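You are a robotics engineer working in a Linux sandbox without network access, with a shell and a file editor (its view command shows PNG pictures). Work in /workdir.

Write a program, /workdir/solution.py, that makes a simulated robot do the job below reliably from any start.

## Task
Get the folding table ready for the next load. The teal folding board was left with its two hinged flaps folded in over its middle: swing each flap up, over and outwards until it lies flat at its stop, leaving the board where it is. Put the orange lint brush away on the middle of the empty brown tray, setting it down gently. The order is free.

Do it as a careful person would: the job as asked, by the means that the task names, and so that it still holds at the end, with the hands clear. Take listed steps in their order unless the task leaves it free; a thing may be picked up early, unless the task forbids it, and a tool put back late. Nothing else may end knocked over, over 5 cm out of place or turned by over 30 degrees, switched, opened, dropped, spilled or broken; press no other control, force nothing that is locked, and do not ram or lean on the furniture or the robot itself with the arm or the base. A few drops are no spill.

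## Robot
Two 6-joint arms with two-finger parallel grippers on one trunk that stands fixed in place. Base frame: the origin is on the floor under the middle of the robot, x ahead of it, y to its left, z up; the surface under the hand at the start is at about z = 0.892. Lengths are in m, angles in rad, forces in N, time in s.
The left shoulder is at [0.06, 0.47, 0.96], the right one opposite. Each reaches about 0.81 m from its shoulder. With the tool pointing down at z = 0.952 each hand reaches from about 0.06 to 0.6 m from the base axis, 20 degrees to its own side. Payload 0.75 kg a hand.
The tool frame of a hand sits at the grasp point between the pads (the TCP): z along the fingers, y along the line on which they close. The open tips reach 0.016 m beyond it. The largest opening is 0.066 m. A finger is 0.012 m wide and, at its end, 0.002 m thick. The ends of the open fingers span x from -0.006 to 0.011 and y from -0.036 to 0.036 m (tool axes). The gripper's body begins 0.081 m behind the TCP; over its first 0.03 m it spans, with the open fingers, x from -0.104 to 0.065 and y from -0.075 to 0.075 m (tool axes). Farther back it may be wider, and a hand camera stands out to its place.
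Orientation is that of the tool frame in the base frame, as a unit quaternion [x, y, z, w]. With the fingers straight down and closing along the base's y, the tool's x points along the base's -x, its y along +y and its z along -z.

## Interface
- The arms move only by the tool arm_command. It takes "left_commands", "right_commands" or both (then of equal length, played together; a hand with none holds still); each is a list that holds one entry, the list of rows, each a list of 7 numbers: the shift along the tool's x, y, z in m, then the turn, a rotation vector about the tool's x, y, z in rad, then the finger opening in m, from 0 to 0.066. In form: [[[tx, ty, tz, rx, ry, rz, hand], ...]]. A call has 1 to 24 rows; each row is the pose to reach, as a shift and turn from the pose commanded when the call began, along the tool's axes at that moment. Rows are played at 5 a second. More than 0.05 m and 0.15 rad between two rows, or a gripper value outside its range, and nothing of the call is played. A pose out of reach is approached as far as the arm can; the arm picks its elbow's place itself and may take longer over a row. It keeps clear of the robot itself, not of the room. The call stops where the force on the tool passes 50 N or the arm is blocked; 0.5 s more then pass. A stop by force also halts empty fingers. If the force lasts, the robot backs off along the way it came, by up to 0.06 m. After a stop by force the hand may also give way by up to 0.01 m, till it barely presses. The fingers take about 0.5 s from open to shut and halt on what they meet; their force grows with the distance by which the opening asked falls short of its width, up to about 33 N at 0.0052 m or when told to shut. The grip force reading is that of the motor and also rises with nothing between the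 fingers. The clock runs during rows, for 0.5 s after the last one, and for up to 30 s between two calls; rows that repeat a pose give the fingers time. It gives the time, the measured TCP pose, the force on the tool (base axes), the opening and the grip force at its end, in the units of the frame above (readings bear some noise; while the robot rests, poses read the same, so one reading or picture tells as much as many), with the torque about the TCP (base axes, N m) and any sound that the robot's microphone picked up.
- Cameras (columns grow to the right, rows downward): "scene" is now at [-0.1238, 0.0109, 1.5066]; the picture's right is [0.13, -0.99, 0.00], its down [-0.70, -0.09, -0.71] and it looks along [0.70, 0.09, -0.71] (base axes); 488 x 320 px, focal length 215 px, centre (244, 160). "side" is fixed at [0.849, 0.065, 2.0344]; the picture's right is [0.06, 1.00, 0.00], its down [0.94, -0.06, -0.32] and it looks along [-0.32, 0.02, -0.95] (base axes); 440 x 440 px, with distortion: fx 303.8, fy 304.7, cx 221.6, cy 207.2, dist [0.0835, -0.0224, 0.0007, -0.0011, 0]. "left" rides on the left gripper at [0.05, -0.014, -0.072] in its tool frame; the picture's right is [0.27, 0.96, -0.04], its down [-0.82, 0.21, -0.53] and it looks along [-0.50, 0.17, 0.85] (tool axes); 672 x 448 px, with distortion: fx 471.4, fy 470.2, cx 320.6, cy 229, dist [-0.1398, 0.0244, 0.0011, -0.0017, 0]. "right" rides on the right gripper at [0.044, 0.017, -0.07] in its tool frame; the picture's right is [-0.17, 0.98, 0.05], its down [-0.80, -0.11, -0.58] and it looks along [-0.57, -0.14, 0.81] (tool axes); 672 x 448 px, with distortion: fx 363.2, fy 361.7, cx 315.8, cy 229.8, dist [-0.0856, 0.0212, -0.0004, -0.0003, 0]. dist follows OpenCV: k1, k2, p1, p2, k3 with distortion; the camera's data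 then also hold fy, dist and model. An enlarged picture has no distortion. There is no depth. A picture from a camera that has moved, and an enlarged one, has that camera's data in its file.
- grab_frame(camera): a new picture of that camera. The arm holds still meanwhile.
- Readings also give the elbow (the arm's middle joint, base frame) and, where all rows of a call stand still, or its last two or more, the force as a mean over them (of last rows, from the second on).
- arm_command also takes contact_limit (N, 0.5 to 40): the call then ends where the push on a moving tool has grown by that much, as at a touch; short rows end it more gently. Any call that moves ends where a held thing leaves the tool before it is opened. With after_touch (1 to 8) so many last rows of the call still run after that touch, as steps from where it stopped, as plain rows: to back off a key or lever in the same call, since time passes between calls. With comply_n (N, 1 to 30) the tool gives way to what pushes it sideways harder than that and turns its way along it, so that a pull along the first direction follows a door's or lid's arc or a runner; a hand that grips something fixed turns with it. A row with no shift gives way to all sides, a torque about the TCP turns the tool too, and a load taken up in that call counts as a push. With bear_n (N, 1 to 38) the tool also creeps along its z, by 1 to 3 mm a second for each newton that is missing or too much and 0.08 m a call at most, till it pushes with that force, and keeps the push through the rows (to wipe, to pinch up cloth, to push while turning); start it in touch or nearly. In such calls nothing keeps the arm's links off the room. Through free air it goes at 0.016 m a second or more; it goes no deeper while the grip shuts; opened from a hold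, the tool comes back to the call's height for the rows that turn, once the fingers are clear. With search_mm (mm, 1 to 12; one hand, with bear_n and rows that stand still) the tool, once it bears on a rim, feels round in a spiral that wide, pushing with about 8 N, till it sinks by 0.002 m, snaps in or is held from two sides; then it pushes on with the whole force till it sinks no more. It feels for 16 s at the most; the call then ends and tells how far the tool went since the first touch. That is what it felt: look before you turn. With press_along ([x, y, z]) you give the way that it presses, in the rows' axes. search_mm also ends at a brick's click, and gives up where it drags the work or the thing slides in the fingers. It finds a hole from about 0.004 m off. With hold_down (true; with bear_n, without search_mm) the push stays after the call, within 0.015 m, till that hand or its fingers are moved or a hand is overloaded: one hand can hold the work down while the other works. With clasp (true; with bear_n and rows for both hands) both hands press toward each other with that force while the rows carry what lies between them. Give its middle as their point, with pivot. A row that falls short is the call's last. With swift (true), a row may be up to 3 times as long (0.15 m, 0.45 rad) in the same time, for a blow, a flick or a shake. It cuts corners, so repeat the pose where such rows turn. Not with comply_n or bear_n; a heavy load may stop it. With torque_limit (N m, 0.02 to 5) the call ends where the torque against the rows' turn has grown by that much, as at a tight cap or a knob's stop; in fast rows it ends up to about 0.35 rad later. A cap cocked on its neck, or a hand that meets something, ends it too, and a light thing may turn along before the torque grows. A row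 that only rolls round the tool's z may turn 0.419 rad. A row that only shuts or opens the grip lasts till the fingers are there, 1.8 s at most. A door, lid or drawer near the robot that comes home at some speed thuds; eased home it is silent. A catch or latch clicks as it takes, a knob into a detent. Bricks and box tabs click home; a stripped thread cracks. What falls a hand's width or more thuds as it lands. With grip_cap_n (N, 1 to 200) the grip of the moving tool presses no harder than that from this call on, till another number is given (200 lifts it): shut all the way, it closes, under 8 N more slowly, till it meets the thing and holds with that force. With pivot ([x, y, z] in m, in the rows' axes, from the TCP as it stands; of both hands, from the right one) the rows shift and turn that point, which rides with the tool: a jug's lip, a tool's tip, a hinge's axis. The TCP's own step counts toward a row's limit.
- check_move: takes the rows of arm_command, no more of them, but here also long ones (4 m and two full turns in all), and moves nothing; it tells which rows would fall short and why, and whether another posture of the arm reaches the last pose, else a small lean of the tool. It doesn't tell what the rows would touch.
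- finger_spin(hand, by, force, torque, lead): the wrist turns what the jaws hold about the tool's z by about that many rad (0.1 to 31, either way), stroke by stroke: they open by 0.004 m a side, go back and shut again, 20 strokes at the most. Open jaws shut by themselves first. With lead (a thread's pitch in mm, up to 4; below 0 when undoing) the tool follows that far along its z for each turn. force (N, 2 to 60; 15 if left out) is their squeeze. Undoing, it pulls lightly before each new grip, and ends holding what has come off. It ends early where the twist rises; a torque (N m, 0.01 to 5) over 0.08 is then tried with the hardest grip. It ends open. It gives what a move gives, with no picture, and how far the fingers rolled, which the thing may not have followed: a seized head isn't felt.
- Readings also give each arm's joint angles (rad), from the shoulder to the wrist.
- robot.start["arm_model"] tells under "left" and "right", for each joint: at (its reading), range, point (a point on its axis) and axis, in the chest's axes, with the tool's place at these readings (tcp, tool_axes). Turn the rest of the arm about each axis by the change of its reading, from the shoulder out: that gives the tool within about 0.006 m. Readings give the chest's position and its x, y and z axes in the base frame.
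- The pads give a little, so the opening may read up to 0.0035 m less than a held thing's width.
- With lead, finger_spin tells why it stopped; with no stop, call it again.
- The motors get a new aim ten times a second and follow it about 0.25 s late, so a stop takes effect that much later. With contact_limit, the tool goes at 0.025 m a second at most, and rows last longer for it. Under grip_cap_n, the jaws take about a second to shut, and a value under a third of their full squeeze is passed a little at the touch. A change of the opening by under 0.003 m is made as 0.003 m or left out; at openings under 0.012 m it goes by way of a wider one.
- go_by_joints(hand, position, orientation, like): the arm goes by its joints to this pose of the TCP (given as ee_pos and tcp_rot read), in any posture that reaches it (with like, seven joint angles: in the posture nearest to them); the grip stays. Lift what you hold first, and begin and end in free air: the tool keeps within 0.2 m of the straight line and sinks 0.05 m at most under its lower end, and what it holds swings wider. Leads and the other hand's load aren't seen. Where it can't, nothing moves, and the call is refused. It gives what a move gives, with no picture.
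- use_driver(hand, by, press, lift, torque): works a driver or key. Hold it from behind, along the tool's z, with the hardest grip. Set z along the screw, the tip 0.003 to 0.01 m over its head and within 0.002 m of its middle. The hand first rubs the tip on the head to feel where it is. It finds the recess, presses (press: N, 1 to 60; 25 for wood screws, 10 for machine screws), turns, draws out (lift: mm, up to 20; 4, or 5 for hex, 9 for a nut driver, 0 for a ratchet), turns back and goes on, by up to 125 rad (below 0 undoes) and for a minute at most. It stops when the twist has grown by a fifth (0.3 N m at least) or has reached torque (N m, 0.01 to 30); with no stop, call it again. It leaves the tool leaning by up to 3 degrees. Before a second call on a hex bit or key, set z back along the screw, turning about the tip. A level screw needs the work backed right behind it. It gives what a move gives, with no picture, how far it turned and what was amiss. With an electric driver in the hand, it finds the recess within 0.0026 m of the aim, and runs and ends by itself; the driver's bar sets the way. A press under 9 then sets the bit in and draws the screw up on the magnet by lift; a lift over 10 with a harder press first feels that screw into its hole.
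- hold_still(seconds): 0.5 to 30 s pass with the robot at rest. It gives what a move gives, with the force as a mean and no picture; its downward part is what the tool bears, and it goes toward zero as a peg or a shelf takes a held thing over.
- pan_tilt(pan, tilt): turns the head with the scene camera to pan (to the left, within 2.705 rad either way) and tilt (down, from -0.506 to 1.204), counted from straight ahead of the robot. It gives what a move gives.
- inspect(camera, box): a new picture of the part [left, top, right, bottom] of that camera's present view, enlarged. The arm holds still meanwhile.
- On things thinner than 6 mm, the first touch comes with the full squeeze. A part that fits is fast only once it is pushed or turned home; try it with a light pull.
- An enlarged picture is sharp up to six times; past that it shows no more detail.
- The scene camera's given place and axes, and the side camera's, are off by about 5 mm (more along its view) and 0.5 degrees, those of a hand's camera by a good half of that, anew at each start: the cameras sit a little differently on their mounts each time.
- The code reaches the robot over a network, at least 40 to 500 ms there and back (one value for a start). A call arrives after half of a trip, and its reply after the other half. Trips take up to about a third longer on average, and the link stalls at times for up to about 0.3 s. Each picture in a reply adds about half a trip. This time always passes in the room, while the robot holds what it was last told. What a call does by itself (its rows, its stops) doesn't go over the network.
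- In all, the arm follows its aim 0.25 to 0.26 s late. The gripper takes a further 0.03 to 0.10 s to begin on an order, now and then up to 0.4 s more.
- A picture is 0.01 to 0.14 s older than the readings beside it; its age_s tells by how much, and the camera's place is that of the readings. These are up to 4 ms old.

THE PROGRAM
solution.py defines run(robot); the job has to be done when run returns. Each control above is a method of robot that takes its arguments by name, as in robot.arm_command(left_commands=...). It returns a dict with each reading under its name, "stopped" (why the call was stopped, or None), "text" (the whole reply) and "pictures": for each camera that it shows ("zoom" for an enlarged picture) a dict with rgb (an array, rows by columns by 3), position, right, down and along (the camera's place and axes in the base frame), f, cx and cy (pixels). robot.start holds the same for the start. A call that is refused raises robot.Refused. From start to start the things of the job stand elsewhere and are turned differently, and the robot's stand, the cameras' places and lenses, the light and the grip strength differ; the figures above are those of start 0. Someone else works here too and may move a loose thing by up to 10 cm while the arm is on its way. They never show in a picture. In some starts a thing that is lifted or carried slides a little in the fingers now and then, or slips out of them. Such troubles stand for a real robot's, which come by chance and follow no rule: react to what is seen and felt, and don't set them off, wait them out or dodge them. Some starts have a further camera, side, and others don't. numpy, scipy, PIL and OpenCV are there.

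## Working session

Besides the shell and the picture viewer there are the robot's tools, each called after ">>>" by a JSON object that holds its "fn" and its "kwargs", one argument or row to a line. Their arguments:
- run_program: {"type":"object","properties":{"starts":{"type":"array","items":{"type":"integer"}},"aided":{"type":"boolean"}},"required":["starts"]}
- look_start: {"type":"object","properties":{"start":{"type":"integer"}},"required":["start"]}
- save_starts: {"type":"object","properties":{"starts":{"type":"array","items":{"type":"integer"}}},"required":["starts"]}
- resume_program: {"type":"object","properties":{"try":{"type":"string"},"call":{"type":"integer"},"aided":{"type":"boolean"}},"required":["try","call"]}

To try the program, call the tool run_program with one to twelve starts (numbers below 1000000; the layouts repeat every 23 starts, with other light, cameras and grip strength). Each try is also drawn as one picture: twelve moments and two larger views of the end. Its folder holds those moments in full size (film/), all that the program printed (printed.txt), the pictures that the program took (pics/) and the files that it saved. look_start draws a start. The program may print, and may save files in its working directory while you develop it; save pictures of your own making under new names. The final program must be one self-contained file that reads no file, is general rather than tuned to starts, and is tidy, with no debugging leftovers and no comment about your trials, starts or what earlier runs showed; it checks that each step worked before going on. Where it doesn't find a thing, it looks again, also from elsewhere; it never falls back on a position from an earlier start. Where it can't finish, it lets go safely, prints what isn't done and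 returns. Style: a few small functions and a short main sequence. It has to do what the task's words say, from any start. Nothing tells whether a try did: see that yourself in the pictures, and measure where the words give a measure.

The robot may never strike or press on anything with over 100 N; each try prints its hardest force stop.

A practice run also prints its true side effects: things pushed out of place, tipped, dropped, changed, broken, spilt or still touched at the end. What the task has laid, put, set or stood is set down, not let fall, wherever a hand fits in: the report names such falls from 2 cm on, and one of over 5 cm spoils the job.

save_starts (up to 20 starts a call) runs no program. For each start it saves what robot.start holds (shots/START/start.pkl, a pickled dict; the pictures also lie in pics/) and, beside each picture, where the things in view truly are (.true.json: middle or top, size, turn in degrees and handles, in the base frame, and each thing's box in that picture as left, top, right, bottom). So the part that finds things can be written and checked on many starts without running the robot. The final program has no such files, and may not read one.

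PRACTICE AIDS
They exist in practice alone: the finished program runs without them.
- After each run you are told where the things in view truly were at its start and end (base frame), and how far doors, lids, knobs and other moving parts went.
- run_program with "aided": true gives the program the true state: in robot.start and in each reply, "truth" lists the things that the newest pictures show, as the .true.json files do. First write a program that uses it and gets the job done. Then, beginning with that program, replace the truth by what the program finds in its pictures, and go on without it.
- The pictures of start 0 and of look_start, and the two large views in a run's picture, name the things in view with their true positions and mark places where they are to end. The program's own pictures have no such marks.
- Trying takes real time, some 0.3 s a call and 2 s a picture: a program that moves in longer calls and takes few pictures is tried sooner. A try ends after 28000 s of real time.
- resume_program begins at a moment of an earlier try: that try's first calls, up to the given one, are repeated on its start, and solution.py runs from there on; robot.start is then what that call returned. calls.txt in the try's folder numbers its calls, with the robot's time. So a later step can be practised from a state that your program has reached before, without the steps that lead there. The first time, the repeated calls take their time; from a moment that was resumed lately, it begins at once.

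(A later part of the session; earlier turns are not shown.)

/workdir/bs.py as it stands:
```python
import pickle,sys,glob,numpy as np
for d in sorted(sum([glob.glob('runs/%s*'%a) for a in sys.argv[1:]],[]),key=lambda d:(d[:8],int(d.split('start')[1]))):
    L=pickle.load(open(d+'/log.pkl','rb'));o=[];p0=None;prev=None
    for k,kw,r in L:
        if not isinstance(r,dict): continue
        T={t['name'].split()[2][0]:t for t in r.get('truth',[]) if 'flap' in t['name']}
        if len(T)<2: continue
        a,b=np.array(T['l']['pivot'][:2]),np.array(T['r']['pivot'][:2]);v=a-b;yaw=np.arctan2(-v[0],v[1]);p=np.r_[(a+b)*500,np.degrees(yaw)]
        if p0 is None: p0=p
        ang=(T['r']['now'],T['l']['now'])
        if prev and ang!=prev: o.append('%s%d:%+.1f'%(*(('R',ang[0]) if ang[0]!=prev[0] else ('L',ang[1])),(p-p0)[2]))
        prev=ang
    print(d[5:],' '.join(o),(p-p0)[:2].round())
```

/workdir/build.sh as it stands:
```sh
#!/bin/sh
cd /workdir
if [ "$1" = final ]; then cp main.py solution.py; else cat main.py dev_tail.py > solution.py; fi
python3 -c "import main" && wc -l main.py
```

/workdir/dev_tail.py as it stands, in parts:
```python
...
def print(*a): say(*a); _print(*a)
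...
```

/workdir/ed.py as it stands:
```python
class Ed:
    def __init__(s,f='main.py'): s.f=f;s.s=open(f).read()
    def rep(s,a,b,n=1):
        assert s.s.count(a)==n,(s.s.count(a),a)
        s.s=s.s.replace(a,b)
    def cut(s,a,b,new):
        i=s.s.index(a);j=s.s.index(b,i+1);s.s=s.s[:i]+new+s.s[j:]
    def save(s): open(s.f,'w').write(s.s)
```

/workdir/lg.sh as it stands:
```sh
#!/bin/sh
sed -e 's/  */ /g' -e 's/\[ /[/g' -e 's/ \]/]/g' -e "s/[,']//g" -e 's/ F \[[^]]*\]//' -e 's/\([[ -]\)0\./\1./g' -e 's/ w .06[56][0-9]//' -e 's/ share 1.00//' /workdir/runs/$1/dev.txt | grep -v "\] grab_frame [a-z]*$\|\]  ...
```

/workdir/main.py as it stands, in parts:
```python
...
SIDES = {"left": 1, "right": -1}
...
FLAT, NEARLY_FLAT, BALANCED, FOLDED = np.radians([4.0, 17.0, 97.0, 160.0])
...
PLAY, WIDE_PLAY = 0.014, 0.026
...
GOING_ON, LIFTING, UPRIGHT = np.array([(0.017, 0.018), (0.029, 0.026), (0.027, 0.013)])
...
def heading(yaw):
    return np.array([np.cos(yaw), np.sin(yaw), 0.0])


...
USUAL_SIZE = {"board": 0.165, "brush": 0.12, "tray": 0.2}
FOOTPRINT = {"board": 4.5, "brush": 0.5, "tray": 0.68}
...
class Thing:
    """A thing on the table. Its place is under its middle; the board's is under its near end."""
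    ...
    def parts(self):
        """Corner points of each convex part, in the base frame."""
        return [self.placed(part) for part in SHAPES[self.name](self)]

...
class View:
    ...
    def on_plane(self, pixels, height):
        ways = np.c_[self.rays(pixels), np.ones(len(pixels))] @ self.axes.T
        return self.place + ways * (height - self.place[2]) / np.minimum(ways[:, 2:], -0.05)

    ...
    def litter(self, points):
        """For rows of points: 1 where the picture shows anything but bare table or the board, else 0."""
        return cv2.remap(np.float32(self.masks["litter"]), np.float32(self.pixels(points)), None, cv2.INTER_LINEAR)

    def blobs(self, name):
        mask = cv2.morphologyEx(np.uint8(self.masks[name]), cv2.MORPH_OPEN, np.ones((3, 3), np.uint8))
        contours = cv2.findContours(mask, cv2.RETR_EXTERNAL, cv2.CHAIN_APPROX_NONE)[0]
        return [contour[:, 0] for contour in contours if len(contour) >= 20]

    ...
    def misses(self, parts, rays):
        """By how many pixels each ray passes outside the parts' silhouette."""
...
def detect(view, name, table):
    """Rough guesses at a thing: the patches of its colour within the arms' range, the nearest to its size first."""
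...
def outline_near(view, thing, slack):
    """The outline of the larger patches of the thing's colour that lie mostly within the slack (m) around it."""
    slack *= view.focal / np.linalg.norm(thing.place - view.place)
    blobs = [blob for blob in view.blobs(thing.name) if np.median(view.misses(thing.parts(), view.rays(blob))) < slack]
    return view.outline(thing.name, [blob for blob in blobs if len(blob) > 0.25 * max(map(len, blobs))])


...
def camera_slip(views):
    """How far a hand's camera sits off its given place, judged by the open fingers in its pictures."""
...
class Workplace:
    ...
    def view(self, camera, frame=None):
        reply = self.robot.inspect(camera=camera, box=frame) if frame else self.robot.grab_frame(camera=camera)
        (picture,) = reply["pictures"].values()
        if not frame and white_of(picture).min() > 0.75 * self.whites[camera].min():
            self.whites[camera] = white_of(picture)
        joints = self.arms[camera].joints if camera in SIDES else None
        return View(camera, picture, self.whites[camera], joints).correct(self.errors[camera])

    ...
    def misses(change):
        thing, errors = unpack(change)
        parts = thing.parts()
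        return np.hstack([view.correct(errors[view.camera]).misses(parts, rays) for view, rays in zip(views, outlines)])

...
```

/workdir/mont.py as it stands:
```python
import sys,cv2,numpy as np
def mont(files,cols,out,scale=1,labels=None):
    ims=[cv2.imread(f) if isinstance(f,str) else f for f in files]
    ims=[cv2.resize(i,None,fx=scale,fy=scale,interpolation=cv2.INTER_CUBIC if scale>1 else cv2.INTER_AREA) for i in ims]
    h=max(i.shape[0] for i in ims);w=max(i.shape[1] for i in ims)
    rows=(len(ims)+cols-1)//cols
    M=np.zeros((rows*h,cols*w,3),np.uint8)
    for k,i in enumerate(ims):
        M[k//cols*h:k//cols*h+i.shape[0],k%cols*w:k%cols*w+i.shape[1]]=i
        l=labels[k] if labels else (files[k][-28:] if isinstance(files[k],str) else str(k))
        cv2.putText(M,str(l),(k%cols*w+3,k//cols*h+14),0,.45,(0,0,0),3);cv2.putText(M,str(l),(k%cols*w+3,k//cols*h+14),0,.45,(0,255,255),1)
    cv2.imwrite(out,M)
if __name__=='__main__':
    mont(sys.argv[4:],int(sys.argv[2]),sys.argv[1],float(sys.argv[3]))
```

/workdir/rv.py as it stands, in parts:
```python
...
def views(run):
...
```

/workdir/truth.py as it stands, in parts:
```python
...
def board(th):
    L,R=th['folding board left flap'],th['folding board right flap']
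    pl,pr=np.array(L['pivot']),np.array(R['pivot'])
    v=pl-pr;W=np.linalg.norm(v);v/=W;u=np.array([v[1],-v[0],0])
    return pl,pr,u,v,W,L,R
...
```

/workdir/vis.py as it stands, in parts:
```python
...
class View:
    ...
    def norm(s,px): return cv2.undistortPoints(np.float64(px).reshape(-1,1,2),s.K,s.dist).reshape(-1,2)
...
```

```bash
cd /workdir && python3 sm.py 017; python3 bs.py 017
```

```text
017_start1 F34 cal ['1.00'] board [7. 1.] -1.1deg brush [-2. -2.] tray:5mm/0 sock:9mm/0 | r:l+1/^:2.7 r:r-1/e:2.6 l:l-1/E:11.2 | tr | fails 1 [('tray', 0.79)]
017_start2 F32 cal ['0.99'] board [15.  0.] -0.3deg brush [5. 1.] sock:26mm/0 | r:l+1/E:7.8 l:l+1/e:9.8 | tr | fails 2 
017_start7 F30 cal ['0.99'] board [ 2. -1.] 0.0deg brush [ 8. -1.] sock:5mm/0 | r:l+1/E:10.0 r:r-1/e:2.1 l:l+1/E:9.5 | tr | fails 1 
017_start8 F35 cal ['0.95'] board [ 8. -0.] 0.4deg brush [3. 2.] sock:15mm/0 beaker:14mm/6 | r:l+1/^:2.2 r:r+1/e:2.4 l:l-1/E:11.1 | tr | fails 1 
017_start11 F35 cal ['0.99'] board [14. -2.] 1.1deg brush [3. 1.] | r:l+1/^:2.5 r:r+1/e:2.2 l:l-1/e:8.9 | tr tr | fails 1 [('board', 0.78), ('board', 0.78), ('board', 0.79), ('board', 0.72)]
017_start13 F34 cal ['0.98'] board [1. 1.] 0.0deg brush [ 0. -2.] sock:10mm/0 | r:l+1/e:3.5 l:l-1/e:6.1 | tl | fails 1 
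017_start15 F36 cal ['0.98'] board [16.  2.] -0.7deg brush [4. 0.] sock:10mm/0 | r:l+1/E:6.5 l:l-1/E:8.7 | tr | fails 1 
017_start16 F36 cal ['1.00'] board [ 4. -1.] 0.0deg brush [ 2. -2.] | r:l+1/e:7.7 l:l+1/e:10.7 | tr | fails 1 
017_start1 R127:+0.0 R96:+0.0 R96:+0.0 R71:+0.0 R39:+0.0 R12:-0.4 R9:-0.8 R0:-0.8 L145:-0.8 L116:-1.1 L85:-1.1 L46:-1.1 L15:-1.1 L10:-0.8 L0:-1.1 [7. 1.]
017_start2 R126:+0.0 R94:+0.0 R53:+0.0 R16:-0.4 R11:-0.7 R0:-1.4 L144:-1.4 L113:-1.4 L75:-1.4 L44:-1.4 L14:-0.4 L9:-0.0 L0:-0.3 [16.  0.]
017_start7 R127:+0.0 R95:+0.0 R94:+0.0 R68:+0.0 R37:+0.0 R17:-0.3 R10:-0.3 R0:-0.3 L145:-0.3 L113:-0.3 L81:-0.3 L46:-0.3 L18:-0.4 L16:+0.0 L0:+0.0 [ 2. -1.]
017_start8 R125:+0.0 R97:+0.0 R97:+0.0 R72:+0.0 R42:+0.0 R12:+0.4 R6:+0.4 R0:+0.4 L145:+0.4 L114:+0.4 L82:+0.4 L44:+0.4 L15:+0.4 L10:+0.4 L0:+0.4 [ 8. -0.]
017_start11 R128:+0.0 R97:+0.0 R97:+0.0 R73:+0.0 R42:+0.0 R12:+0.4 R6:+0.4 R0:+0.4 L145:+0.0 L114:-0.0 L83:-0.0 L44:+0.0 L13:+0.7 L8:+0.7 L0:+1.1 [14. -2.]
017_start13 R124:+0.0 R94:+0.0 R54:+0.0 R24:+0.0 R8:+0.0 R0:+0.0 L146:+0.0 L114:+0.0 L83:+0.0 L44:+0.0 L15:+0.0 L7:+0.0 L0:+0.0 [1. 0.]
017_start15 R124:+0.0 R92:+0.0 R55:+0.0 R15:-0.3 R7:-0.7 R0:-0.7 L147:-0.7 L114:-0.7 L79:-0.7 L47:-0.7 L14:-0.7 L7:-0.7 L0:-0.7 [16.  2.]
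017_start16 R126:+0.0 R94:+0.0 R53:+0.0 R23:+0.0 R9:+0.4 R0:+0.4 L146:+0.4 L114:+0.4 L83:+0.4 L44:+0.4 L14:+0.4 L10:+0.0 L0:+0.0 [ 4. -1.]
```

```bash
cd /workdir && sed -e 's/(p-p0)\[2\]))/(p-p0)[0]))/' -e 's/%+.1f/%.0f/' bs.py > bx.py; python3 bx.py 015 017; python3 rec.py 017_start15 right 68 74;python3 rec.py 017_start15 left 85 92; python3 rec.py 017_start2 right 68 74; grep -n "share 0.7" -B1 runs/017_start11/dev.txt runs/015_start17/dev.txt| cut -c1-150
```

```text
015_start0 R124:0 R93:0 R52:0 R23:0 R9:0 R9:0 R9:0 R8:0 R8:0 R0:0 L8:2 L0:2 [ 2. -4.]
015_start3 R125:0 R94:0 R55:0 R23:1 R6:5 R0:6 L144:6 L113:6 L76:6 L44:6 L10:5 L1:6 L0:5 [5. 3.]
015_start9 R126:0 R96:0 R95:0 R73:0 R43:0 R10:4 R5:6 R0:6 L146:6 L113:6 L80:6 L44:6 L14:6 L11:9 L0:9 [ 9. -2.]
015_start10 R126:0 R94:0 R54:0 R17:0 R8:3 R0:3 L145:3 L112:3 L75:3 L45:3 L13:3 L13:12 L0:12 [12. -3.]
015_start14 R128:0 R98:0 R97:0 R72:0 R47:0 R12:2 R7:3 R0:3 L144:3 L115:3 L87:3 L44:3 L14:6 L9:10 L0:10 [10. -2.]
015_start17 R127:0 R98:-1 R98:-1 R79:-1 R42:-1 R13:2 R9:5 R0:6 L148:7 L117:7 L88:7 L47:7 L12:11 L6:14 L0:14 [14.  0.]
017_start1 R127:0 R96:0 R96:0 R71:0 R39:0 R12:0 R9:2 R0:2 L145:2 L116:2 L85:2 L46:2 L15:2 L10:7 L0:7 [7. 1.]
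017_start2 R126:0 R94:0 R53:0 R16:2 R11:9 R0:8 L144:8 L113:8 L75:8 L44:8 L14:10 L9:15 L0:16 [16.  0.]
017_start7 R127:0 R95:0 R94:0 R68:0 R37:0 R17:0 R10:0 R0:0 L145:0 L113:0 L81:0 L46:0 L18:0 L16:2 L0:2 [ 2. -1.]
017_start8 R125:0 R97:0 R97:0 R72:0 R42:0 R12:0 R6:2 R0:2 L145:2 L114:2 L82:2 L44:2 L15:6 L10:8 L0:8 [ 8. -0.]
017_start11 R128:0 R97:0 R97:0 R73:0 R42:0 R12:6 R6:9 R0:9 L145:9 L114:9 L83:9 L44:9 L13:11 L8:14 L0:14 [14. -2.]
017_start13 R124:0 R94:0 R54:0 R24:0 R8:0 R0:0 L146:0 L114:0 L83:0 L44:0 L15:1 L7:1 L0:1 [1. 0.]
017_start15 R124:0 R92:0 R55:0 R15:6 R7:10 R0:10 L147:10 L114:10 L79:10 L47:10 L14:14 L7:16 L0:16 [16.  2.]
017_start16 R126:0 R94:0 R53:0 R23:0 R9:1 R0:1 L146:1 L114:1 L83:1 L44:1 L14:1 L10:4 L0:4 [ 4. -1.]
true [532.3 132.4 889.4] 172.1739095782803
cal [530.4 129.8 887.9] 173.76319044189475
68 140.8 w30.0 [14.8 17.2 11.1] [13.8 -4.8 10.8] [ 14.5  17.7 -18.9] [ 13.6  -4.3 -19.2] [-5.  2.  4.]
69 124.3 w17.9 [23.8 24.4  0.2] [19.9  2.8 -1. ] [ 23.8  25.4 -17.7] [ 19.8   3.8 -18.9] [-22.  14.  -7.]
70 92.7 w23.9 [23.  18.3  1.3] [11.3  0.6  7.2] [ 18.9  13.2 -21.7] [  7.2  -4.5 -15.8] [ 23. -22.   6.]
71 55.8 w30.0 [21.  58.2 10.9] [ 4.4 47.6 20.7] [ 10.8  49.3 -15.9] [-5.8 38.8 -6.1] [-13.  19.  -2.]
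72 15.8 w54.1 [42.7 56.  16.5] [28.3 56.4 33.1] [  4.1  37.5 -16.5] [-10.4  37.9   0.1] [-22.  26.  -4.]
73 7.2 w54.1 [36.1 15.5 22.1] [22.1 19.9 38.5] [  0.8  36.  -13.4] [-13.1  40.4   3. ] [ 14. -21.  -2.]
74 -0.0 w53.8 [13.2 35.3 35. ] [-0.9 41.6 50.7] [-21.9  51.   -2.7] [-35.9  57.3  13. ] [ 19. -24.  -2.]
true [532.3 132.4 889.4] 172.1739095782803
cal [530.4 129.8 887.9] 173.76319044189475
85 160.0 w44.1 [24.6 31.4 -9.3] [  9.5  17.7 -17.7] [12.  20.1 31.5] [-3.1  6.4 23. ] [ 19. -25.  -4.]
86 147.3 w19.2 [ 24.1  31.5 -13.6] [  9.3  15.4 -16. ] [23.8 28.9  5.5] [ 8.9 12.9  3. ] [ 20. -26.  -2.]
87 114.4 w19.0 [ 23.6  23.8 -15. ] [  8.2   8.1 -15.2] [24.2 23.   4. ] [8.7 7.3 3.8] [ 18. -16.   0.]
88 79.5 w27.9 [ 11.8  29.6 -16.9] [-4.2 16.3 -9.7] [18.7 35.5  9.5] [ 2.7 22.3 16.7] [ 14. -12.  -1.]
89 47.3 w31.2 [ 12.3  25.4 -14.5] [-4.4 15.9 -3.9] [24.8 34.  12.8] [ 8.  24.5 23.4] [ 4. -4.  3.]
90 14.0 w50.2 [  8.6  19.  -17.7] [-6.4 18.  -1.7] [44.2 29.  16.3] [29.2 27.9 32.3] [-14.   7.   0.]
91 7.7 w60.4 [  7.8  19.3 -17.3] [-5.9 18.2 -0.1] [54.9 11.  19.5] [41.2 10.  36.8] [-19.   9.   2.]
92 -0.0 w59.7 [-16.6  22.9  -2.8] [-30.4  24.   14.4] [29.7 18.9 34.7] [15.9 20.  51.8] [17. -6. -2.]
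true [558.7 161.4 810.3] 159.67792947635078
cal [559.8 153.4 810.9] 160.5555508419052
68 140.8 w29.1 [15.7 23.7  9.2] [16.6  1.7  8.8] [ 15.1  24.2 -19.8] [ 16.    2.3 -20.3] [-19.   7.   3.]
69 126.1 w17.4 [26.  28.7 -4.7] [23.2  7.  -6.5] [ 25.7  30.2 -22. ] [ 22.9   8.4 -23.8] [ 0.  0. -8.]
70 94.2 w26.7 [24.  15.1 -5.4] [15.2 -4.   1.1] [ 19.6   8.5 -30.9] [ 10.7 -10.6 -24.4] [-22.  18.  -5.]
71 53.8 w36.9 [24.4 58.6  6.4] [ 9.6 47.9 18.6] [  9.9  44.  -24.2] [ -4.9  33.3 -12. ] [-15.  16.   2.]
72 16.8 w52.7 [44.5 52.4 13.8] [30.1 52.4 30.4] [  6.9  34.8 -18.7] [-7.5 34.8 -2. ] [-22.  23.   3.]
73 11.0 w53.0 [37.3 10.1 18. ] [23.3 13.3 34.7] [  2.6  32.2 -15.4] [-11.4  35.4   1.3] [ 4. -7. -2.]
74 -0.0 w52.7 [16.9 26.4 34.2] [ 2.9 32.4 50. ] [-18.1  41.   -2.4] [-32.1  47.1  13.4] [ 20. -22.  -6.]
runs/017_start11/dev.txt-104-   [86] inspect scene
runs/017_start11/dev.txt:105:   match board [0.5895 0.1197 0.876 ] yaw -0.8 size 0.1588 flaps 159.5 95.6 cost 43.5 share 0.78
--
runs/017_start11/dev.txt-111-   [92] inspect scene
runs/017_start11/dev.txt:112:   match board [0.5907 0.1193 0.876 ] yaw -0.7 size 0.1592 flaps 160.4 95.7 cost 40.4 share 0.78
--
runs/017_start11/dev.txt-129-   [107] grab_frame scene
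runs/017_start11/dev.txt:130:   match board [0.6016 0.1242 0.876 ] yaw -0.9 size 0.1586 flaps 159.9 -1.7 cost 23.1 share 0.79
runs/017_start11/dev.txt-131-   [108] inspect scene
runs/017_start11/dev.txt:132:   match board [0.5985 0.1244 0.876 ] yaw -0.9 size 0.1598 flaps 159.9 -1.9 cost 81.2 share 0.72
--
runs/015_start17/dev.txt-134-   [110] inspect scene
runs/015_start17/dev.txt:135:   match board [0.5836 0.0584 0.8289] yaw -6.4 size 0.1520 flaps 159.2 96.3 cost 49.9 share 0.76
--
runs/015_start17/dev.txt-141-   [116] inspect scene
runs/015_start17/dev.txt:142:   match board [0.5854 0.0587 0.8289] yaw -6.5 size 0.1517 flaps 159.3 96.6 cost 59.8 share 0.71
```

```bash
cd /workdir && python3 - <<'E'
from ed import Ed
e=Ed()
e.cut("        rising = UPRIGHT + np.outer","        cost, aims = plan_swing","""        stations = [(angle, PLAY, bearing_tip(angle, landing)) for angle in angles]
        stations.insert(0, (start, WIDE_PLAY, GOING_ON if start > np.pi / 2 else landing))
""")
e.rep("def choose_swing(",'''def bearing_tip(angle, landing):
    """The tip slips outward as the flap rises and backward as it sinks, so that it never shoves the board."""
    if angle > np.pi / 2:
        return UPRIGHT + np.clip((angle - BALANCED) / 0.7, 0, 1) * (LIFTING - UPRIGHT)
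    return landing + 0.014 * np.sin(angle) * (landing == landing.min())


def choose_swing(''')
e.rep("# It goes on, reaches in deeper and slips outward as the flap rises, so as to lift it rather than shove the board.\n","")
e.rep("(0.015, 0.024), (0.035, 0.015), (0.015, 0.052), (0.065, 0.015)","(0.013, 0.024), (0.035, 0.013), (0.013, 0.052), (0.065, 0.013)")
e.save()
E
./build.sh; python3 rv.py 1.0 2 017_start11:92,108 015_start17:116 015_start0:96
```

```text
864 main.py
```

>>> {"fn": "run_program", "kwargs": {
  "starts": [15,2,17,11],
  "aided": true
}}

```text
start 15: the program ran to its end; ended at 196 s after 100 calls; force stops 0; side effects: none; picture: runs/018_start15/film.png
truly, at the start (base frame, m): folding board right flap middle [0.796, 0.099, 0.948], turned to 140.8 degrees (shut 0.0, open 160.0); folding board left flap middle [0.794, 0.167, 0.93], turned to 160.0 degrees (shut 0.0, open 160.0); lint brush middle [0.345, -0.009, 0.907], turned 109.0 degrees; amenity tray middle [0.348, -0.297, 0.896], turned 27.0 degrees; sock pair middle [0.392, 0.296, 0.899]; room key card middle [0.524, -0.205, 0.889], turned -145.0 degrees; sock pair middle [0.392, 0.448, 0.899]; dosing cup middle [0.651, -0.149, 0.923], turned 41.0 degrees; room key card middle [0.575, -0.289, 0.889], turned -51.0 degrees
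truly, at the end (base frame, m): folding board right flap middle [0.811, -0.017, 0.893], turned to -0.0 degrees (shut 0.0, open 160.0); folding board left flap middle [0.8, 0.285, 0.893], turned to -0.0 degrees (shut 0.0, open 160.0); lint brush middle [0.353, -0.297, 0.911], turned -153.0 degrees; amenity tray middle [0.348, -0.296, 0.896], turned 27.0 degrees; sock pair middle [0.392, 0.448, 0.899]; sock pair middle [0.378, 0.291, 0.899]; face cloth middle [0.425, 0.711, 0.892], its own corners [[0.587, 0.592, 0.892], [0.549, 0.858, 0.892], [0.277, 0.824, 0.894], [0.316, 0.558, 0.892]], 100% lying open
truly, parts that move: folding board right flap turns from 0 (shut) to 160 (open) degrees: 140.8 at the start, -0 to 140.8 on the way, -0 at the end; folding board left flap turns from 0 (shut) to 160 (open) degrees: 160 at the start, -0 to 160 on the way, -0 at the end

start 2: the program ran to its end; ended at 280 s after 125 calls; force stops 0; side effects: none; picture: runs/018_start2/film.png
truly, at the start (base frame, m): folding board right flap middle [0.805, 0.154, 0.865], turned to 140.8 degrees (shut 0.0, open 160.0); folding board left flap middle [0.797, 0.217, 0.849], turned to 160.0 degrees (shut 0.0, open 160.0); lint brush middle [0.461, 0.042, 0.829], turned -86.0 degrees; amenity tray middle [0.501, -0.252, 0.818], turned -16.0 degrees; sock pair middle [0.418, 0.3, 0.819]; room key card middle [0.592, -0.114, 0.811], turned -131.0 degrees; sock pair middle [0.405, 0.439, 0.819]; room key card middle [0.673, -0.197, 0.811], turned -63.0 degrees; dosing cup middle [0.713, -0.069, 0.843], turned 73.0 degrees
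truly, at the end (base frame, m): folding board right flap middle [0.828, 0.046, 0.814], turned to -0.0 degrees (shut 0.0, open 160.0); folding board left flap middle [0.79, 0.323, 0.814], turned to -0.0 degrees (shut 0.0, open 160.0); lint brush middle [0.509, -0.253, 0.833], turned -16.0 degrees; amenity tray middle [0.501, -0.252, 0.818], turned -16.0 degrees; sock pair middle [0.405, 0.439, 0.819]
truly, parts that move: folding board right flap turns from 0 (shut) to 160 (open) degrees: 140.8 at the start, -0 to 140.8 on the way, -0 at the end; folding board left flap turns from 0 (shut) to 160 (open) degrees: 160 at the start, -0 to 160 on the way, -0 at the end
Trouble: the brush is no longer where it was.
   [98] t=210.7 arm_command ['heard: thud']
   [117] t=271.2 arm_command ['heard: thud']

start 17: the program ran to its end; ended at 222 s after 110 calls; force stops 0; side effects: none; picture: runs/018_start17/film.png
truly, at the start (base frame, m): folding board right flap middle [0.833, 0.096, 0.918], turned to 140.8 degrees (shut 0.0, open 160.0); folding board left flap middle [0.84, 0.159, 0.901], turned to 160.0 degrees (shut 0.0, open 160.0); lint brush middle [0.522, 0.197, 0.882], turned -3.0 degrees; amenity tray middle [0.387, -0.176, 0.871], turned 62.0 degrees; sock pair middle [0.473, 0.338, 0.872]; room key card middle [0.555, -0.144, 0.864], turned -105.0 degrees; room key card middle [0.561, -0.234, 0.864], turned -98.0 degrees; sock pair middle [0.493, 0.483, 0.872]
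truly, at the end (base frame, m): folding board right flap middle [0.826, -0.004, 0.867], turned to -0.0 degrees (shut 0.0, open 160.0); folding board left flap middle [0.858, 0.273, 0.867], turned to -0.0 degrees (shut 0.0, open 160.0); lint brush middle [0.388, -0.175, 0.886], turned -92.0 degrees; amenity tray middle [0.386, -0.176, 0.871], turned 63.0 degrees; sock pair middle [0.493, 0.483, 0.872]; sock pair middle [0.473, 0.338, 0.872]
truly, parts that move: folding board right flap turns from 0 (shut) to 160 (open) degrees: 140.8 at the start, -0 to 140.8 on the way, -0 at the end; folding board left flap turns from 0 (shut) to 160 (open) degrees: 160 at the start, -0 to 160 on the way, -0 at the end
   [75] t=140.9 arm_command ['heard: thud']
Trouble: the board is no longer where it was.
   [102] t=215.3 arm_command ['heard: thud']

start 11: the program ran to its end; ended at 248 s after 115 calls; force stops 0; side effects: none; picture: runs/018_start11/film.png
truly, at the start (base frame, m): folding board right flap middle [0.827, 0.078, 0.932], turned to 140.8 degrees (shut 0.0, open 160.0); folding board left flap middle [0.828, 0.141, 0.916], turned to 160.0 degrees (shut 0.0, open 160.0); lint brush middle [0.513, 0.011, 0.895], turned -137.0 degrees; amenity tray middle [0.447, -0.231, 0.884], turned -88.0 degrees; sock pair middle [0.436, 0.289, 0.887]; sock pair middle [0.443, 0.439, 0.887]; room key card middle [0.573, -0.163, 0.878], turned -83.0 degrees
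truly, at the end (base frame, m): folding board right flap middle [0.832, -0.023, 0.881], turned to -0.0 degrees (shut 0.0, open 160.0); folding board left flap middle [0.837, 0.255, 0.881], turned to -0.0 degrees (shut 0.0, open 160.0); lint brush middle [0.45, -0.23, 0.898], turned -89.0 degrees; amenity tray middle [0.447, -0.231, 0.884], turned -88.0 degrees; sock pair middle [0.443, 0.439, 0.887]; sock pair middle [0.436, 0.289, 0.887]
truly, parts that move: folding board right flap turns from 0 (shut) to 160 (open) degrees: 140.8 at the start, -0 to 140.8 on the way, -0 at the end; folding board left flap turns from 0 (shut) to 160 (open) degrees: 160 at the start, -0 to 160 on the way, -0 at the end
   [107] t=239.7 arm_command ['heard: thud']
```

```bash
cd /workdir && python3 sm.py 018; python3 bx.py 018
```

```text
018_start2 F34 cal ['0.99'] board [ 9. -7.] 0.8deg brush [ 8. -1.] sock:26mm/0 | r:l+1/E:9.7 r:r+1/e:3.8 l:l+1/e:10.9 | tr tr | fails 1 [('brush', 0.61)]
018_start11 F35 cal ['0.99'] board [7. 1.] -0.0deg brush [3. 1.] | r:l+1/^:2.5 r:r+1/e:2.4 l:l-1/e:9.4 | tr | fails 1 [('board', 0.78), ('board', 0.77), ('board', 0.79), ('board', 0.73)]
018_start15 F36 cal ['0.98'] board [12. -6.] 0.3deg brush [ 5. -1.] sock:15mm/0 | r:l+1/E:7.9 l:l-1/E:9.2 | tr | fails 1 
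018_start17 F42 cal ['0.97'] board [5. 1.] 0.0deg brush [2. 1.] | r:l+1/E:6.5 l:l-1/e:7.4 l:l-1/e:7.4 | tl | fails 1 [('board', 0.69), ('board', 0.79), ('board', 0.79)]
018_start2 R128:0 R98:0 R97:0 R73:0 R43:0 R10:0 R9:1 R0:0 L146:0 L114:0 L77:0 L42:2 L12:4 L11:9 L0:9 [ 9. -6.]
018_start11 R126:0 R98:0 R97:0 R73:0 R43:0 R14:4 R9:5 R0:4 L144:5 L113:5 L84:5 L45:5 L13:7 L8:8 L0:7 [7. 0.]
018_start15 R125:0 R92:0 R55:0 R23:0 R11:5 R0:4 L146:5 L115:5 L75:5 L44:4 L13:8 L8:12 L0:12 [12. -6.]
018_start17 R126:-0 R95:-0 R54:-0 R20:2 R9:8 R0:8 L147:8 L116:8 L85:8 L44:8 L10:6 L4:6 L0:5 [5. 0.]
```

View /workdir/v/p.png

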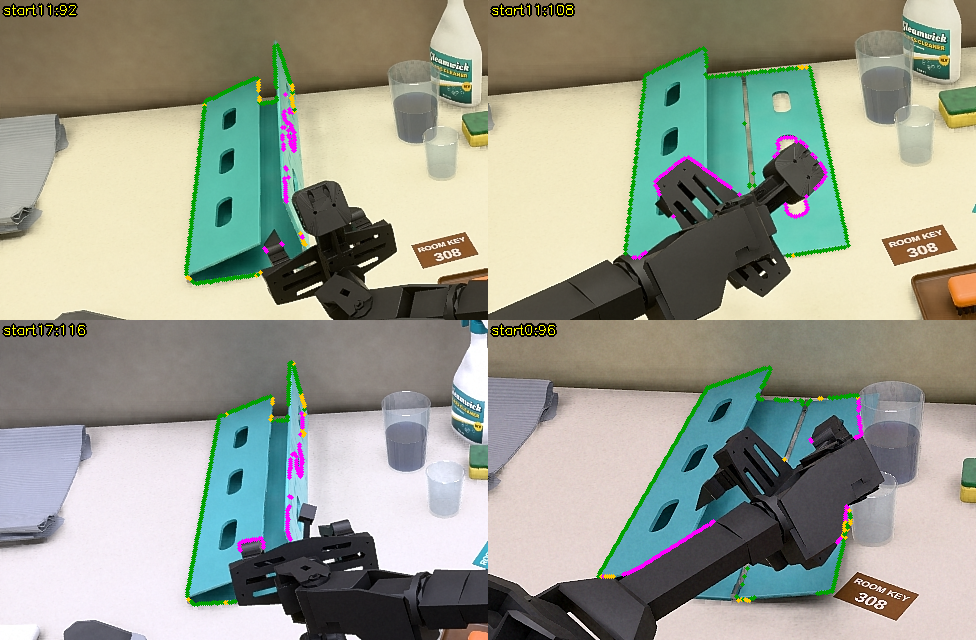

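```bash
cd /workdir && cat rv.py; ./lg.sh 018_start17 | sed -n '/\[75\]/,/\[93\]/p' | cut -c1-180; grep -n -B3 "share 0.61" runs/018_start2/dev.txt | cut -c1-200;  grep -n -B1 "share 0.69" runs/018_start17/dev.txt | cut -c1-200
```

```text
"""replay helpers: all (View, match result) of a run"""
import pickle,sys,cv2,numpy as np
from main import *
from mont import mont
def views(run):
    L=pickle.load(open('runs/%s/log.pkl'%run,'rb'))
    class R: start=L[0][2]
    w=Workplace(R);n=0;V={};M={};T={};last={}
    for k,kw,r in L:
        if k in('arm_command','grab_frame','inspect','go_by_joints','pan_tilt','hold_still'):
            n+=1
            for t in r.get('truth',[]): last[t['name']]=t
        if k=='cal': w.errors=kw
        if k=='match': M.setdefault(n,[]).append((Thing(**kw[3]),Thing(**r)))
        if k in('grab_frame','inspect'):
            setattr(R,k,staticmethod(lambda **kw:r));V[n]=w.view(kw['camera'],kw.get('box'));V[n].zoom=k=='inspect';V[n].rgb=list(r['pictures'].values())[0]['rgb'];T[n]=dict(last)
        elif k in('arm_command','go_by_joints'):
            for a in w.arms.values(): a.read(r)
    return V,M,T
def draw(v,thing,slack=0.05):
    im=v.rgb[:,:,::-1].copy()
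    try: rays=outline_near(v,thing,slack)
    except Failed: return im
    px=cv2.projectPoints(np.c_[rays,np.ones(len(rays))],np.zeros(3),np.zeros(3),v.lens,v.distortion)[0][:,0]
    for p,m in zip(px,v.misses(thing.parts(),rays)): cv2.circle(im,tuple(np.int32(p).tolist()),2,(0,160,0) if abs(m)<1 else (0,200,255) if abs(m)<3 else (255,0,255),-1)
    return im
if __name__=='__main__':
    ims=[];lab=[]
    for a in sys.argv[3:]:
        run,ns=a.split(':');V,M,T=views(run)
        for n in ns.split(','):
            m=n.endswith('m');n=int(n.rstrip('m'));v=V[n]
            ims.append(draw(v,M[n][-1][1]) if n in M else v.rgb[:,:,::-1]);lab.append(run[4:]+':%d'%n)
            if m: ims.append(np.uint8(np.dstack([v.masks['robot']|v.masks['board'],v.masks['tray']|v.masks['board'],v.masks['brush']]))*255);lab.append('')
    mont(ims,int(sys.argv[2]),'v/p.png',float(sys.argv[1]),lab)
 [75] t=140.9 arm_command [heard: thud]
 [75] t=141 l [.567 -.004 .89] err [1.4 -.2 1.3] w .0486 (right (-.0 [.832 .068]))
 [76] t=144 l [.502 .045 1.052] err [.4 -.4 -1.7] w .0636
 match board [.6038 .1863 .8607] yaw -9.9 size .1588 flaps 155.6 1.0 cost 2.5
 match board [.6022 .1866 .8607] yaw -9.7 size .1595 flaps 159.8 -.2 cost 2.8
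PLAN swing left l-1/e:7.4 l-1/E:7.9 l-1/s:9.1 l+1/E:10.4 yaw/dip 44/34 44/34 33/52 -2/63 -36/57 -36/46 -42/46 open 61
 [81] t=162 l [.541 .117 1.029] err [-.8 .6 -2.] w .0636
 [82] t=163 l [.541 .117 .979] err [-.1 -1.2 -.7] w .0636
 match board [.6077 .0812 .8607] yaw -10.6 size .1577 flaps .4 94.1 cost 21.7 share .82
 match board [.5855 .0748 .8607] yaw -9.7 size .1589 flaps 4.6 -.8 cost 89.1 share .69
Trouble: the board is no longer where it was.
 [85] t=167 l [.475 .127 1.122] err [-.7 -1.1 -3.3] w .0636
 match board [.6038 .186 .8607] yaw -9.9 size .1587 flaps 155.5 1.0 cost 4.8
 match board [.6022 .1866 .8607] yaw -9.7 size .1595 flaps 159.8 -.2 cost 2.8
PLAN swing left l-1/e:7.4 l-1/E:7.9 l-1/s:9.1 l+1/E:10.4 yaw/dip 44/34 44/34 33/52 -2/63 -36/57 -36/46 -42/46 open 61
 [90] t=184 l [.541 .117 1.029] err [.4 -1.2 -1.3] w .0636
 [91] t=185 l [.541 .117 .979] err [-.3 -1.7 -4.1] w .0636
 match board [.622 .1865 .8607] yaw -10.4 size .1563 flaps 159.6 -.8 cost 22.7 share .79
 match board [.6049 .186 .8607] yaw -9.7 size .1592 flaps 160.1 -1.4 cost 57.9 share .79
 [94] t=190 l [.582 .145 .925] err [-.7 -.6 -.8] w .0414
 [95] t=192 l [.611 .169 .914] err [-.3 -.8 -.2] w .0414
 [96] t=196 l [.623 .189 .943] err [.4 -2. -5.9] w .0186 (right (-.0 [.832 .069])) (left (147.0 [.858 .226]))
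 [97] t=199 l [.629 .23 .98] err [-.3 -2.1 -3.9] w .0184 (right (-.0 [.832 .07])) (left (116.1 [.858 .227]))
 [98] t=203 l [.64 .287 .973] err [-. -.4 -1.1] w .0215 (left (85.8 [.858 .227]))
 [99] t=206 l [.646 .332 .945] err [.8 1.5 -1.9] w .0276 (right (-.0 [.832 .068])) (left (44.6 [.857 .225]))
 [100] t=209 l [.648 .352 .894] err [1.1 1.7 3.1] w .0471 (right (-.0 [.832 .062])) (left (10.2 [.854 .22]))
 [101] t=211 l [.651 .345 .895] err [-.7 3.7 -1.6] w .0612 (right (-.0 [.833 .056])) (left (4.6 [.852 .214]))
 [102] t=215.3 arm_command [heard: thud]
 [102] t=215 l [.629 .373 .895] err [.7 -.4 -.8] w .0610 (right (-.0 [.833 .055])) (left (-.0 [.851 .214]))
 [103] t=218 l [.556 .4 1.029] err [.5 2.5 -1.7] w .0640
 match board [.5999 .1637 .8607] yaw -7.1 size .1606 flaps -2.2 -1.6 cost 2.4
 match board [.5978 .1625 .8607] yaw -6.9 size .1595 flaps -.7 -.6 cost 2.8
 match tray [.3844 -.1735 .8607] yaw 61.8 size .2108 cost .4
 match tray [.3841 -.1735 .8607] yaw 62.2 size .2106 cost 10.1 share .97
 match brush [.3882 -.1729 .8649] yaw 88.5 size .1249 cost .5
 match brush [.3853 -.172 .8649] yaw 87.8 size .1263 cost 1.6
32-   [31] t=68 r [0.464 0.007 0.968] err [0.2 0.2 0.2] w 0.0660 F [-21. -20.  -6.]
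33-   [32] t=70 r [0.464 0.007 0.888] err [-0.4 -0.5 -0.9] w 0.0660 F [4. 3. 6.] ('lint', ([0.43, -0.031, 0.829], -87.0, 0))
34-   [33] grab_frame right
35:   match brush [0.4263 0.033  0.8107] yaw -87.7 size 0.1190 cost 147.7 share 0.61
100-   [84] inspect scene
101:   match board [0.5855 0.0748 0.8607] yaw -9.7 size 0.1589 flaps 4.6 -0.8 cost 89.1 share 0.69
```

```bash
cd /workdir && cat > t_mask.py <<'E'
import glob,sys,numpy as np,cv2,multiprocessing as mp,rv,truth,vis
from main import *
OPT=[(.3,.3,.11),(.3,.38,.11),(.3,.45,.11),(.22,.38,.11),(.16,.38,.11),(.22,.45,.08)]
def one(d):
    V,M,T=rv.views(d[5:]);out=[]
    for n in M:
        g,t=M[n][-1];v=V[n];hue,sat,val=cv2.split(cv2.cvtColor(v.image,cv2.COLOR_RGB2HSV));row=[]
        for s,r,c in OPT:
            v.masks['board']=(abs(hue-186)<24)&(sat>s)&(val>.15)&(sat*val>0.045);v.masks['robot']=(val<r)&(val*sat<c)
            try: rays=outline_near(v,t,.015 if v.zoom else .14 if t.name=='board' else .05);m=abs(v.misses(t.parts(),rays))<3;row.append(m.mean())
            except Failed: row.append(0)
        out.append((t.name+('z' if v.zoom else v.camera[0] if v.camera=='scene' else 'h'),d[5:],n,row))
    return out
if __name__=='__main__':
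    with mp.Pool(2) as P: R=sum(P.map(one,sorted(glob.glob('runs/01[23578]*'))),[])
    np.set_printoptions(precision=2,suppress=True,linewidth=200)
    for k in sorted({r[0] for r in R}):
        A=np.array([r[3] for r in R if r[0]==k]);print(k,len(A),'mean',A.mean(0),'p5',np.percentile(A,5,axis=0),'min',A.min(0))
    for r in sorted(R,key=lambda r:r[3][3])[:10]: print(r[:3],np.array(r[3]))
E
time python3 t_mask.py
```

```text
boards 253 mean [0.99 0.99 1.   0.99 0.99 1.  ] p5 [0.88 0.94 0.98 0.93 0.94 0.99] min [0.79 0.84 0.8  0.85 0.82 0.83]
boardz 253 mean [0.96 0.98 0.98 0.99 0.99 0.99] p5 [0.79 0.84 0.83 0.92 0.91 0.94] min [0.69 0.69 0.68 0.84 0.83 0.83]
brushh 80 mean [0.98 0.98 0.98 0.98 0.98 0.98] p5 [0.89 0.89 0.89 0.89 0.89 0.85] min [0.5  0.58 0.56 0.58 0.58 0.42]
brushs 110 mean [1. 1. 1. 1. 1. 1.] p5 [1. 1. 1. 1. 1. 1.] min [1. 1. 1. 1. 1. 1.]
brushz 110 mean [0.97 0.97 0.97 0.97 0.97 0.97] p5 [0.76 0.76 0.76 0.76 0.76 0.76] min [0.75 0.75 0.75 0.75 0.75 0.75]
trays 151 mean [0.99 0.99 1.   0.99 0.99 0.98] p5 [0.96 0.97 0.98 0.97 0.97 0.88] min [0.88 0.88 0.88 0.88 0.88 0.83]
trayz 152 mean [0.95 0.95 0.95 0.95 0.95 0.94] p5 [0.84 0.84 0.82 0.84 0.84 0.8 ] min [0. 0. 0. 0. 0. 0.]
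('trayz', '017_start2', 27) [0 0 0 0 0 0]
('brushh', '013_start3', 32) [0.5  0.58 0.56 0.58 0.58 0.42]
('brushh', '018_start2', 33) [0.61 0.61 0.61 0.61 0.61 0.61]
('brushh', '012_start0', 33) [0.68 0.68 0.68 0.68 0.68 0.68]
('brushz', '012_start9', 154) [0.75 0.75 0.75 0.75 0.75 0.75]
('brushz', '012_start9', 388) [0.76 0.76 0.76 0.76 0.76 0.76]
('trayz', '013_start3', 53) [0.76 0.76 0.76 0.76 0.76 0.75]
('trayz', '015_start3', 43) [0.76 0.76 0.76 0.76 0.76 0.74]
('brushz', '012_start9', 130) [0.76 0.76 0.76 0.76 0.76 0.76]
('brushz', '012_start9', 316) [0.76 0.76 0.76 0.76 0.76 0.76]
real	0m20.912s
user	0m39.295s
sys	0m0.951s
```

```bash
cd /workdir && ./lg.sh 017_start2 | sed -n '/^CAL/,/PLAN grasp/p' | cut -c1-200; python3 rv.py 1.0 2 017_start2:26m,27m; cat > t_slip.py <<'E'
import glob,numpy as np,cv2,rv
from main import *
np.set_printoptions(precision=1,suppress=True,linewidth=200)
for d in sorted(glob.glob('runs/01[578]*')):
    V,M,T=rv.views(d[5:]);o=[]
    for side in SIDES:
        vs=[v for v in V.values() if v.camera==side][:3];s=[]
        for r in(.3,.38):
            for v in vs: hue,sat,val=cv2.split(cv2.cvtColor(v.image,cv2.COLOR_RGB2HSV));v.masks['robot']=(val<r)&(val*sat<.11)
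            s.append(camera_slip(vs)*1e3)
        o+=[s[0],s[1]-s[0]]
    print(d[5:],*o)
E
python3 t_slip.py
```

```text
CAL board [.5598 .1534 .8109] yaw 6.0 size .1606 flaps 159.3 140.6 cost 33.8 share .99 {scene: array([-.8 .3 -4.7 -4.5 10.3 9.5]) left: array([1.1 3.9 -.6 -19.8 1.  -2.4 1.2 -36.4 .8]) right: array([3
 match tray [.8057 .9921 .8109] yaw 39.4 size .2004 cost 1.5 share .88
 match failed: nothing in view has the shape of the tray
 match tray [.4995 -.2595 .8109] yaw -16.6 size .2004 cost .2
 match tray [.4998 -.2595 .8109] yaw -16.5 size .2010 cost 3.7 share .99
 match brush [.4658 .0352 .8109] yaw -87.3 size .1168 cost .9
 match brush [.4623 .0348 .8109] yaw -87.2 size .1201 cost .9
PLAN grasp tray [.4998 -.2595 .8109] .45 right [3.1416 . 2.6416]
015_start0 [-0.2  0.6  0.2] [ 0.  -0.  -0.3] [ 2.3 -0.2 -3.5] [-0.4  0.1 -1. ]
015_start10 [ 0.3  1.4 -1.4] [-0.1  0.  -0.5] [-1.6 -0.1  3.1] [-0.4  0.1 -1.4]
015_start14 [-1.7  3.2 -0.3] [ 0.1 -0.  -0.2] [0.1 3.2 2.5] [-0.1  0.1 -0.2]
015_start17 [-1.4  0.2  0.7] [-0.3  0.  -1.1] [-1.2  1.1  1.6] [-0.7  0.  -2.8]
015_start3 [-2.5 -2.7  2.7] [ 0.2  0.1 -0.7] [-3.8  2.7 -1. ] [-0.3  0.1 -0.5]
015_start9 [0.3 2.2 0.1] [ 0.   0.  -0.1] [2.4 2.8 0. ] [-0.   0.  -0.1]
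017_start1 [-0.9  2.4 -3.1] [ 0.1  0.  -0.3] [ 4.3  1.7 -2.8] [ 0.1  0.  -0.4]
017_start11 [ 2.8 -0.2  1.5] [ 0.1 -0.1 -0.4] [4.1 4.7 0.2] [-0.1  0.1 -0.5]
017_start13 [ 2.7 -2.  -5.7] [ 0.  -0.  -0.1] [ 4.6  1.4 -4.6] [-0.   0.  -0.1]
017_start15 [-0.8  0.9  1.1] [-0.1  0.  -0.5] [ 0.1  5.5 -0.1] [-0.2  0.  -0.8]
017_start16 [-6.4  0.4  5.3] [ 0.1  0.  -0.4] [-1.4  4.6 -1. ] [-0.1  0.1 -0.4]
017_start2 [ 1.1  3.9 -0.6] [-0.   0.  -0.2] [ 3.2  1.2 -6.3] [-0.   0.  -0.3]
017_start7 [-0.9  5.2  0.4] [ 0.1  0.  -0.4] [ 3.7  3.3 -2.6] [-0.  -0.  -0.1]
017_start8 [ 2.4 -1.6 -6. ] [-0.  -0.  -0.2] [-1.   2.  -0.2] [-0.   0.  -0.2]
018_start11 [ 2.2 -0.7  1.2] [ 0.1 -0.1 -0.4] [4.7 4.6 0.6] [-0.1  0.1 -1.6]
018_start15 [-0.9  0.8  0.9] [-0.2  0.  -0.5] [-0.3  5.6 -0.9] [-0.1  0.1 -0.5]
018_start17 [-1.   0.1  1.1] [-0.4 -0.1 -1.3] [-1.2  1.4 -0.4] [-0.3  0.1 -1.6]
018_start2 [ 1.5  3.8 -1. ] [ 0.  -0.  -0.2] [ 3.4  1.6 -6. ] [-0.   0.1 -0.4]
```

View /workdir/v/p.png

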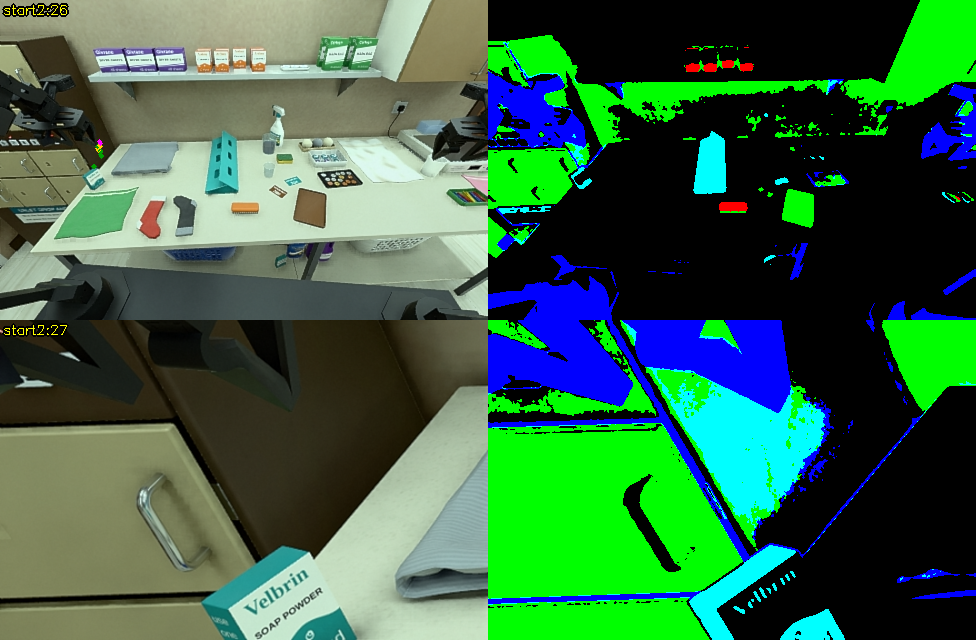

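```bash
cd /workdir && python3 - <<'E'
from ed import Ed
e=Ed()
e.rep("teal = (abs(hue - 186) < 24) & (saturation > 0.3) & (value > 0.15)","teal = (abs(hue - 186) < 24) & (saturation > 0.32 - 0.1 * value) & (value > 0.15)")
e.rep('"robot": (value < 0.3) &','"robot": (value < 0.36) &')
e.cut("def detect(view","def detect_cups",'''def detect(view, name, table):
    """Rough guesses at a thing: patches of its colour on the table before the robot, the nearest to its size first."""
    size, found = USUAL_SIZE[name], []
    for blob in view.blobs(name):
        edge = view.on_plane(blob, table + 0.02)
        patch, around = np.float32(edge[:, :2]), edge + 0.35 * (edge - edge.mean(axis=0))
        oddness = abs(np.log(1e-6 + cv2.contourArea(cv2.convexHull(patch)) / (FOOTPRINT[name] * size ** 2)))
        on_table = name == "brush" or view.litter(around[None]).mean() < 0.65
        if on_table and oddness < 0.95 and 0.1 < patch[:, 0].min() < 0.75 and abs(patch[:, 1]).min() < 1.1:
            middle, (length, width), degrees = cv2.minAreaRect(patch)
            yaw = (np.radians(degrees) + (length > width) * np.pi / 2) % np.pi - np.pi / 2
            place = np.array([*middle, table]) - (name == "board") * heading(yaw) * max(length, width) / 2
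            found.append((oddness, Thing(name, place, yaw, size)))
    return [thing for _, thing in sorted(found, key=lambda entry: entry[0])]


''')
e.rep("change, _, share, start = min(fits, key=lambda entry: entry[1])","change, _, share, start = min(fits, key=lambda entry: entry[1] + 60 * np.linalg.norm(entry[0][:2]))")
e.save()
E
cat > t_det.py <<'E'
import glob,sys,numpy as np,cv2,multiprocessing as mp,rv,truth,vis
from main import *
def one(d):
    V,M,T=rv.views(d[5:]);out=[]
    for n,v in V.items():
        if v.camera!='scene' or v.zoom or n not in M: continue
        t=M[n][-1][1];name=t.name;table=t.place[2];size=USUAL_SIZE[name]
        for blob in v.blobs(name):
            edge=v.on_plane(blob,table+.02);patch=np.float32(edge[:,:2]);odd=abs(np.log(1e-6+cv2.contourArea(cv2.convexHull(patch))/(FOOTPRINT[name]*size**2)))
            if odd<.95 and .1<patch[:,0].min()<.75 and abs(patch[:,1]).min()<1.1:
                c=T[n][{'tray':'amenity tray','brush':'lint brush','board':'folding board left flap'}[name]]['centre']
                out.append((name,np.linalg.norm(patch.mean(0)-c[:2])<(.25 if name=='board' else .08),v.litter((edge+.35*(edge-edge.mean(0)))[None]).mean(),d[5:],n,patch.mean(0).round(2)))
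    return out
if __name__=='__main__':
    with mp.Pool(2) as P: R=sum(P.map(one,sorted(sum([glob.glob('runs/%s*'%a) for a in sys.argv[1:]],[]))),[])
    for k in('board','tray','brush'):
        for ok in(True,False):
            A=sorted([r for r in R if r[:2]==(k,ok)],key=lambda r:r[2])
            if A: print(k,ok,len(A),np.percentile([r[2] for r in A],[0,10,50,90,100]).round(2),[r[2:] for r in(A[-2:] if ok else A[:3])])
E
python3 t_det.py 012 013 015 017 018
```

```text
board True 251 [0.2  0.25 0.3  0.45 0.59] [(np.float32(0.5808397), '017_start15', 82, array([0.79, 0.1 ], dtype=float32)), (np.float32(0.5905662), '018_start15', 82, array([0.79, 0.1 ], dtype=float32))]
tray True 151 [0.   0.   0.28 0.44 0.57] [(np.float32(0.5644333), '015_start14', 44, array([ 0.39, -0.27], dtype=float32)), (np.float32(0.5673054), '018_start15', 44, array([ 0.34, -0.3 ], dtype=float32))]
tray False 65 [0.13 0.21 0.53 0.87 1.  ] [(np.float32(0.12600978), '013_start6', 43, array([0.67, 0.48], dtype=float32)), (np.float32(0.1381541), '013_start6', 25, array([0.67, 0.48], dtype=float32)), (np.float32(0.14381985), '013_start6', 96, array([0.68, 0.48], dtype=float32))]
brush True 110 [0.   0.1  0.93 1.   1.  ] [(np.float32(1.0), '018_start11', 56, array([ 0.46, -0.23], dtype=float32)), (np.float32(1.0), '018_start11', 114, array([ 0.46, -0.23], dtype=float32))]
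```

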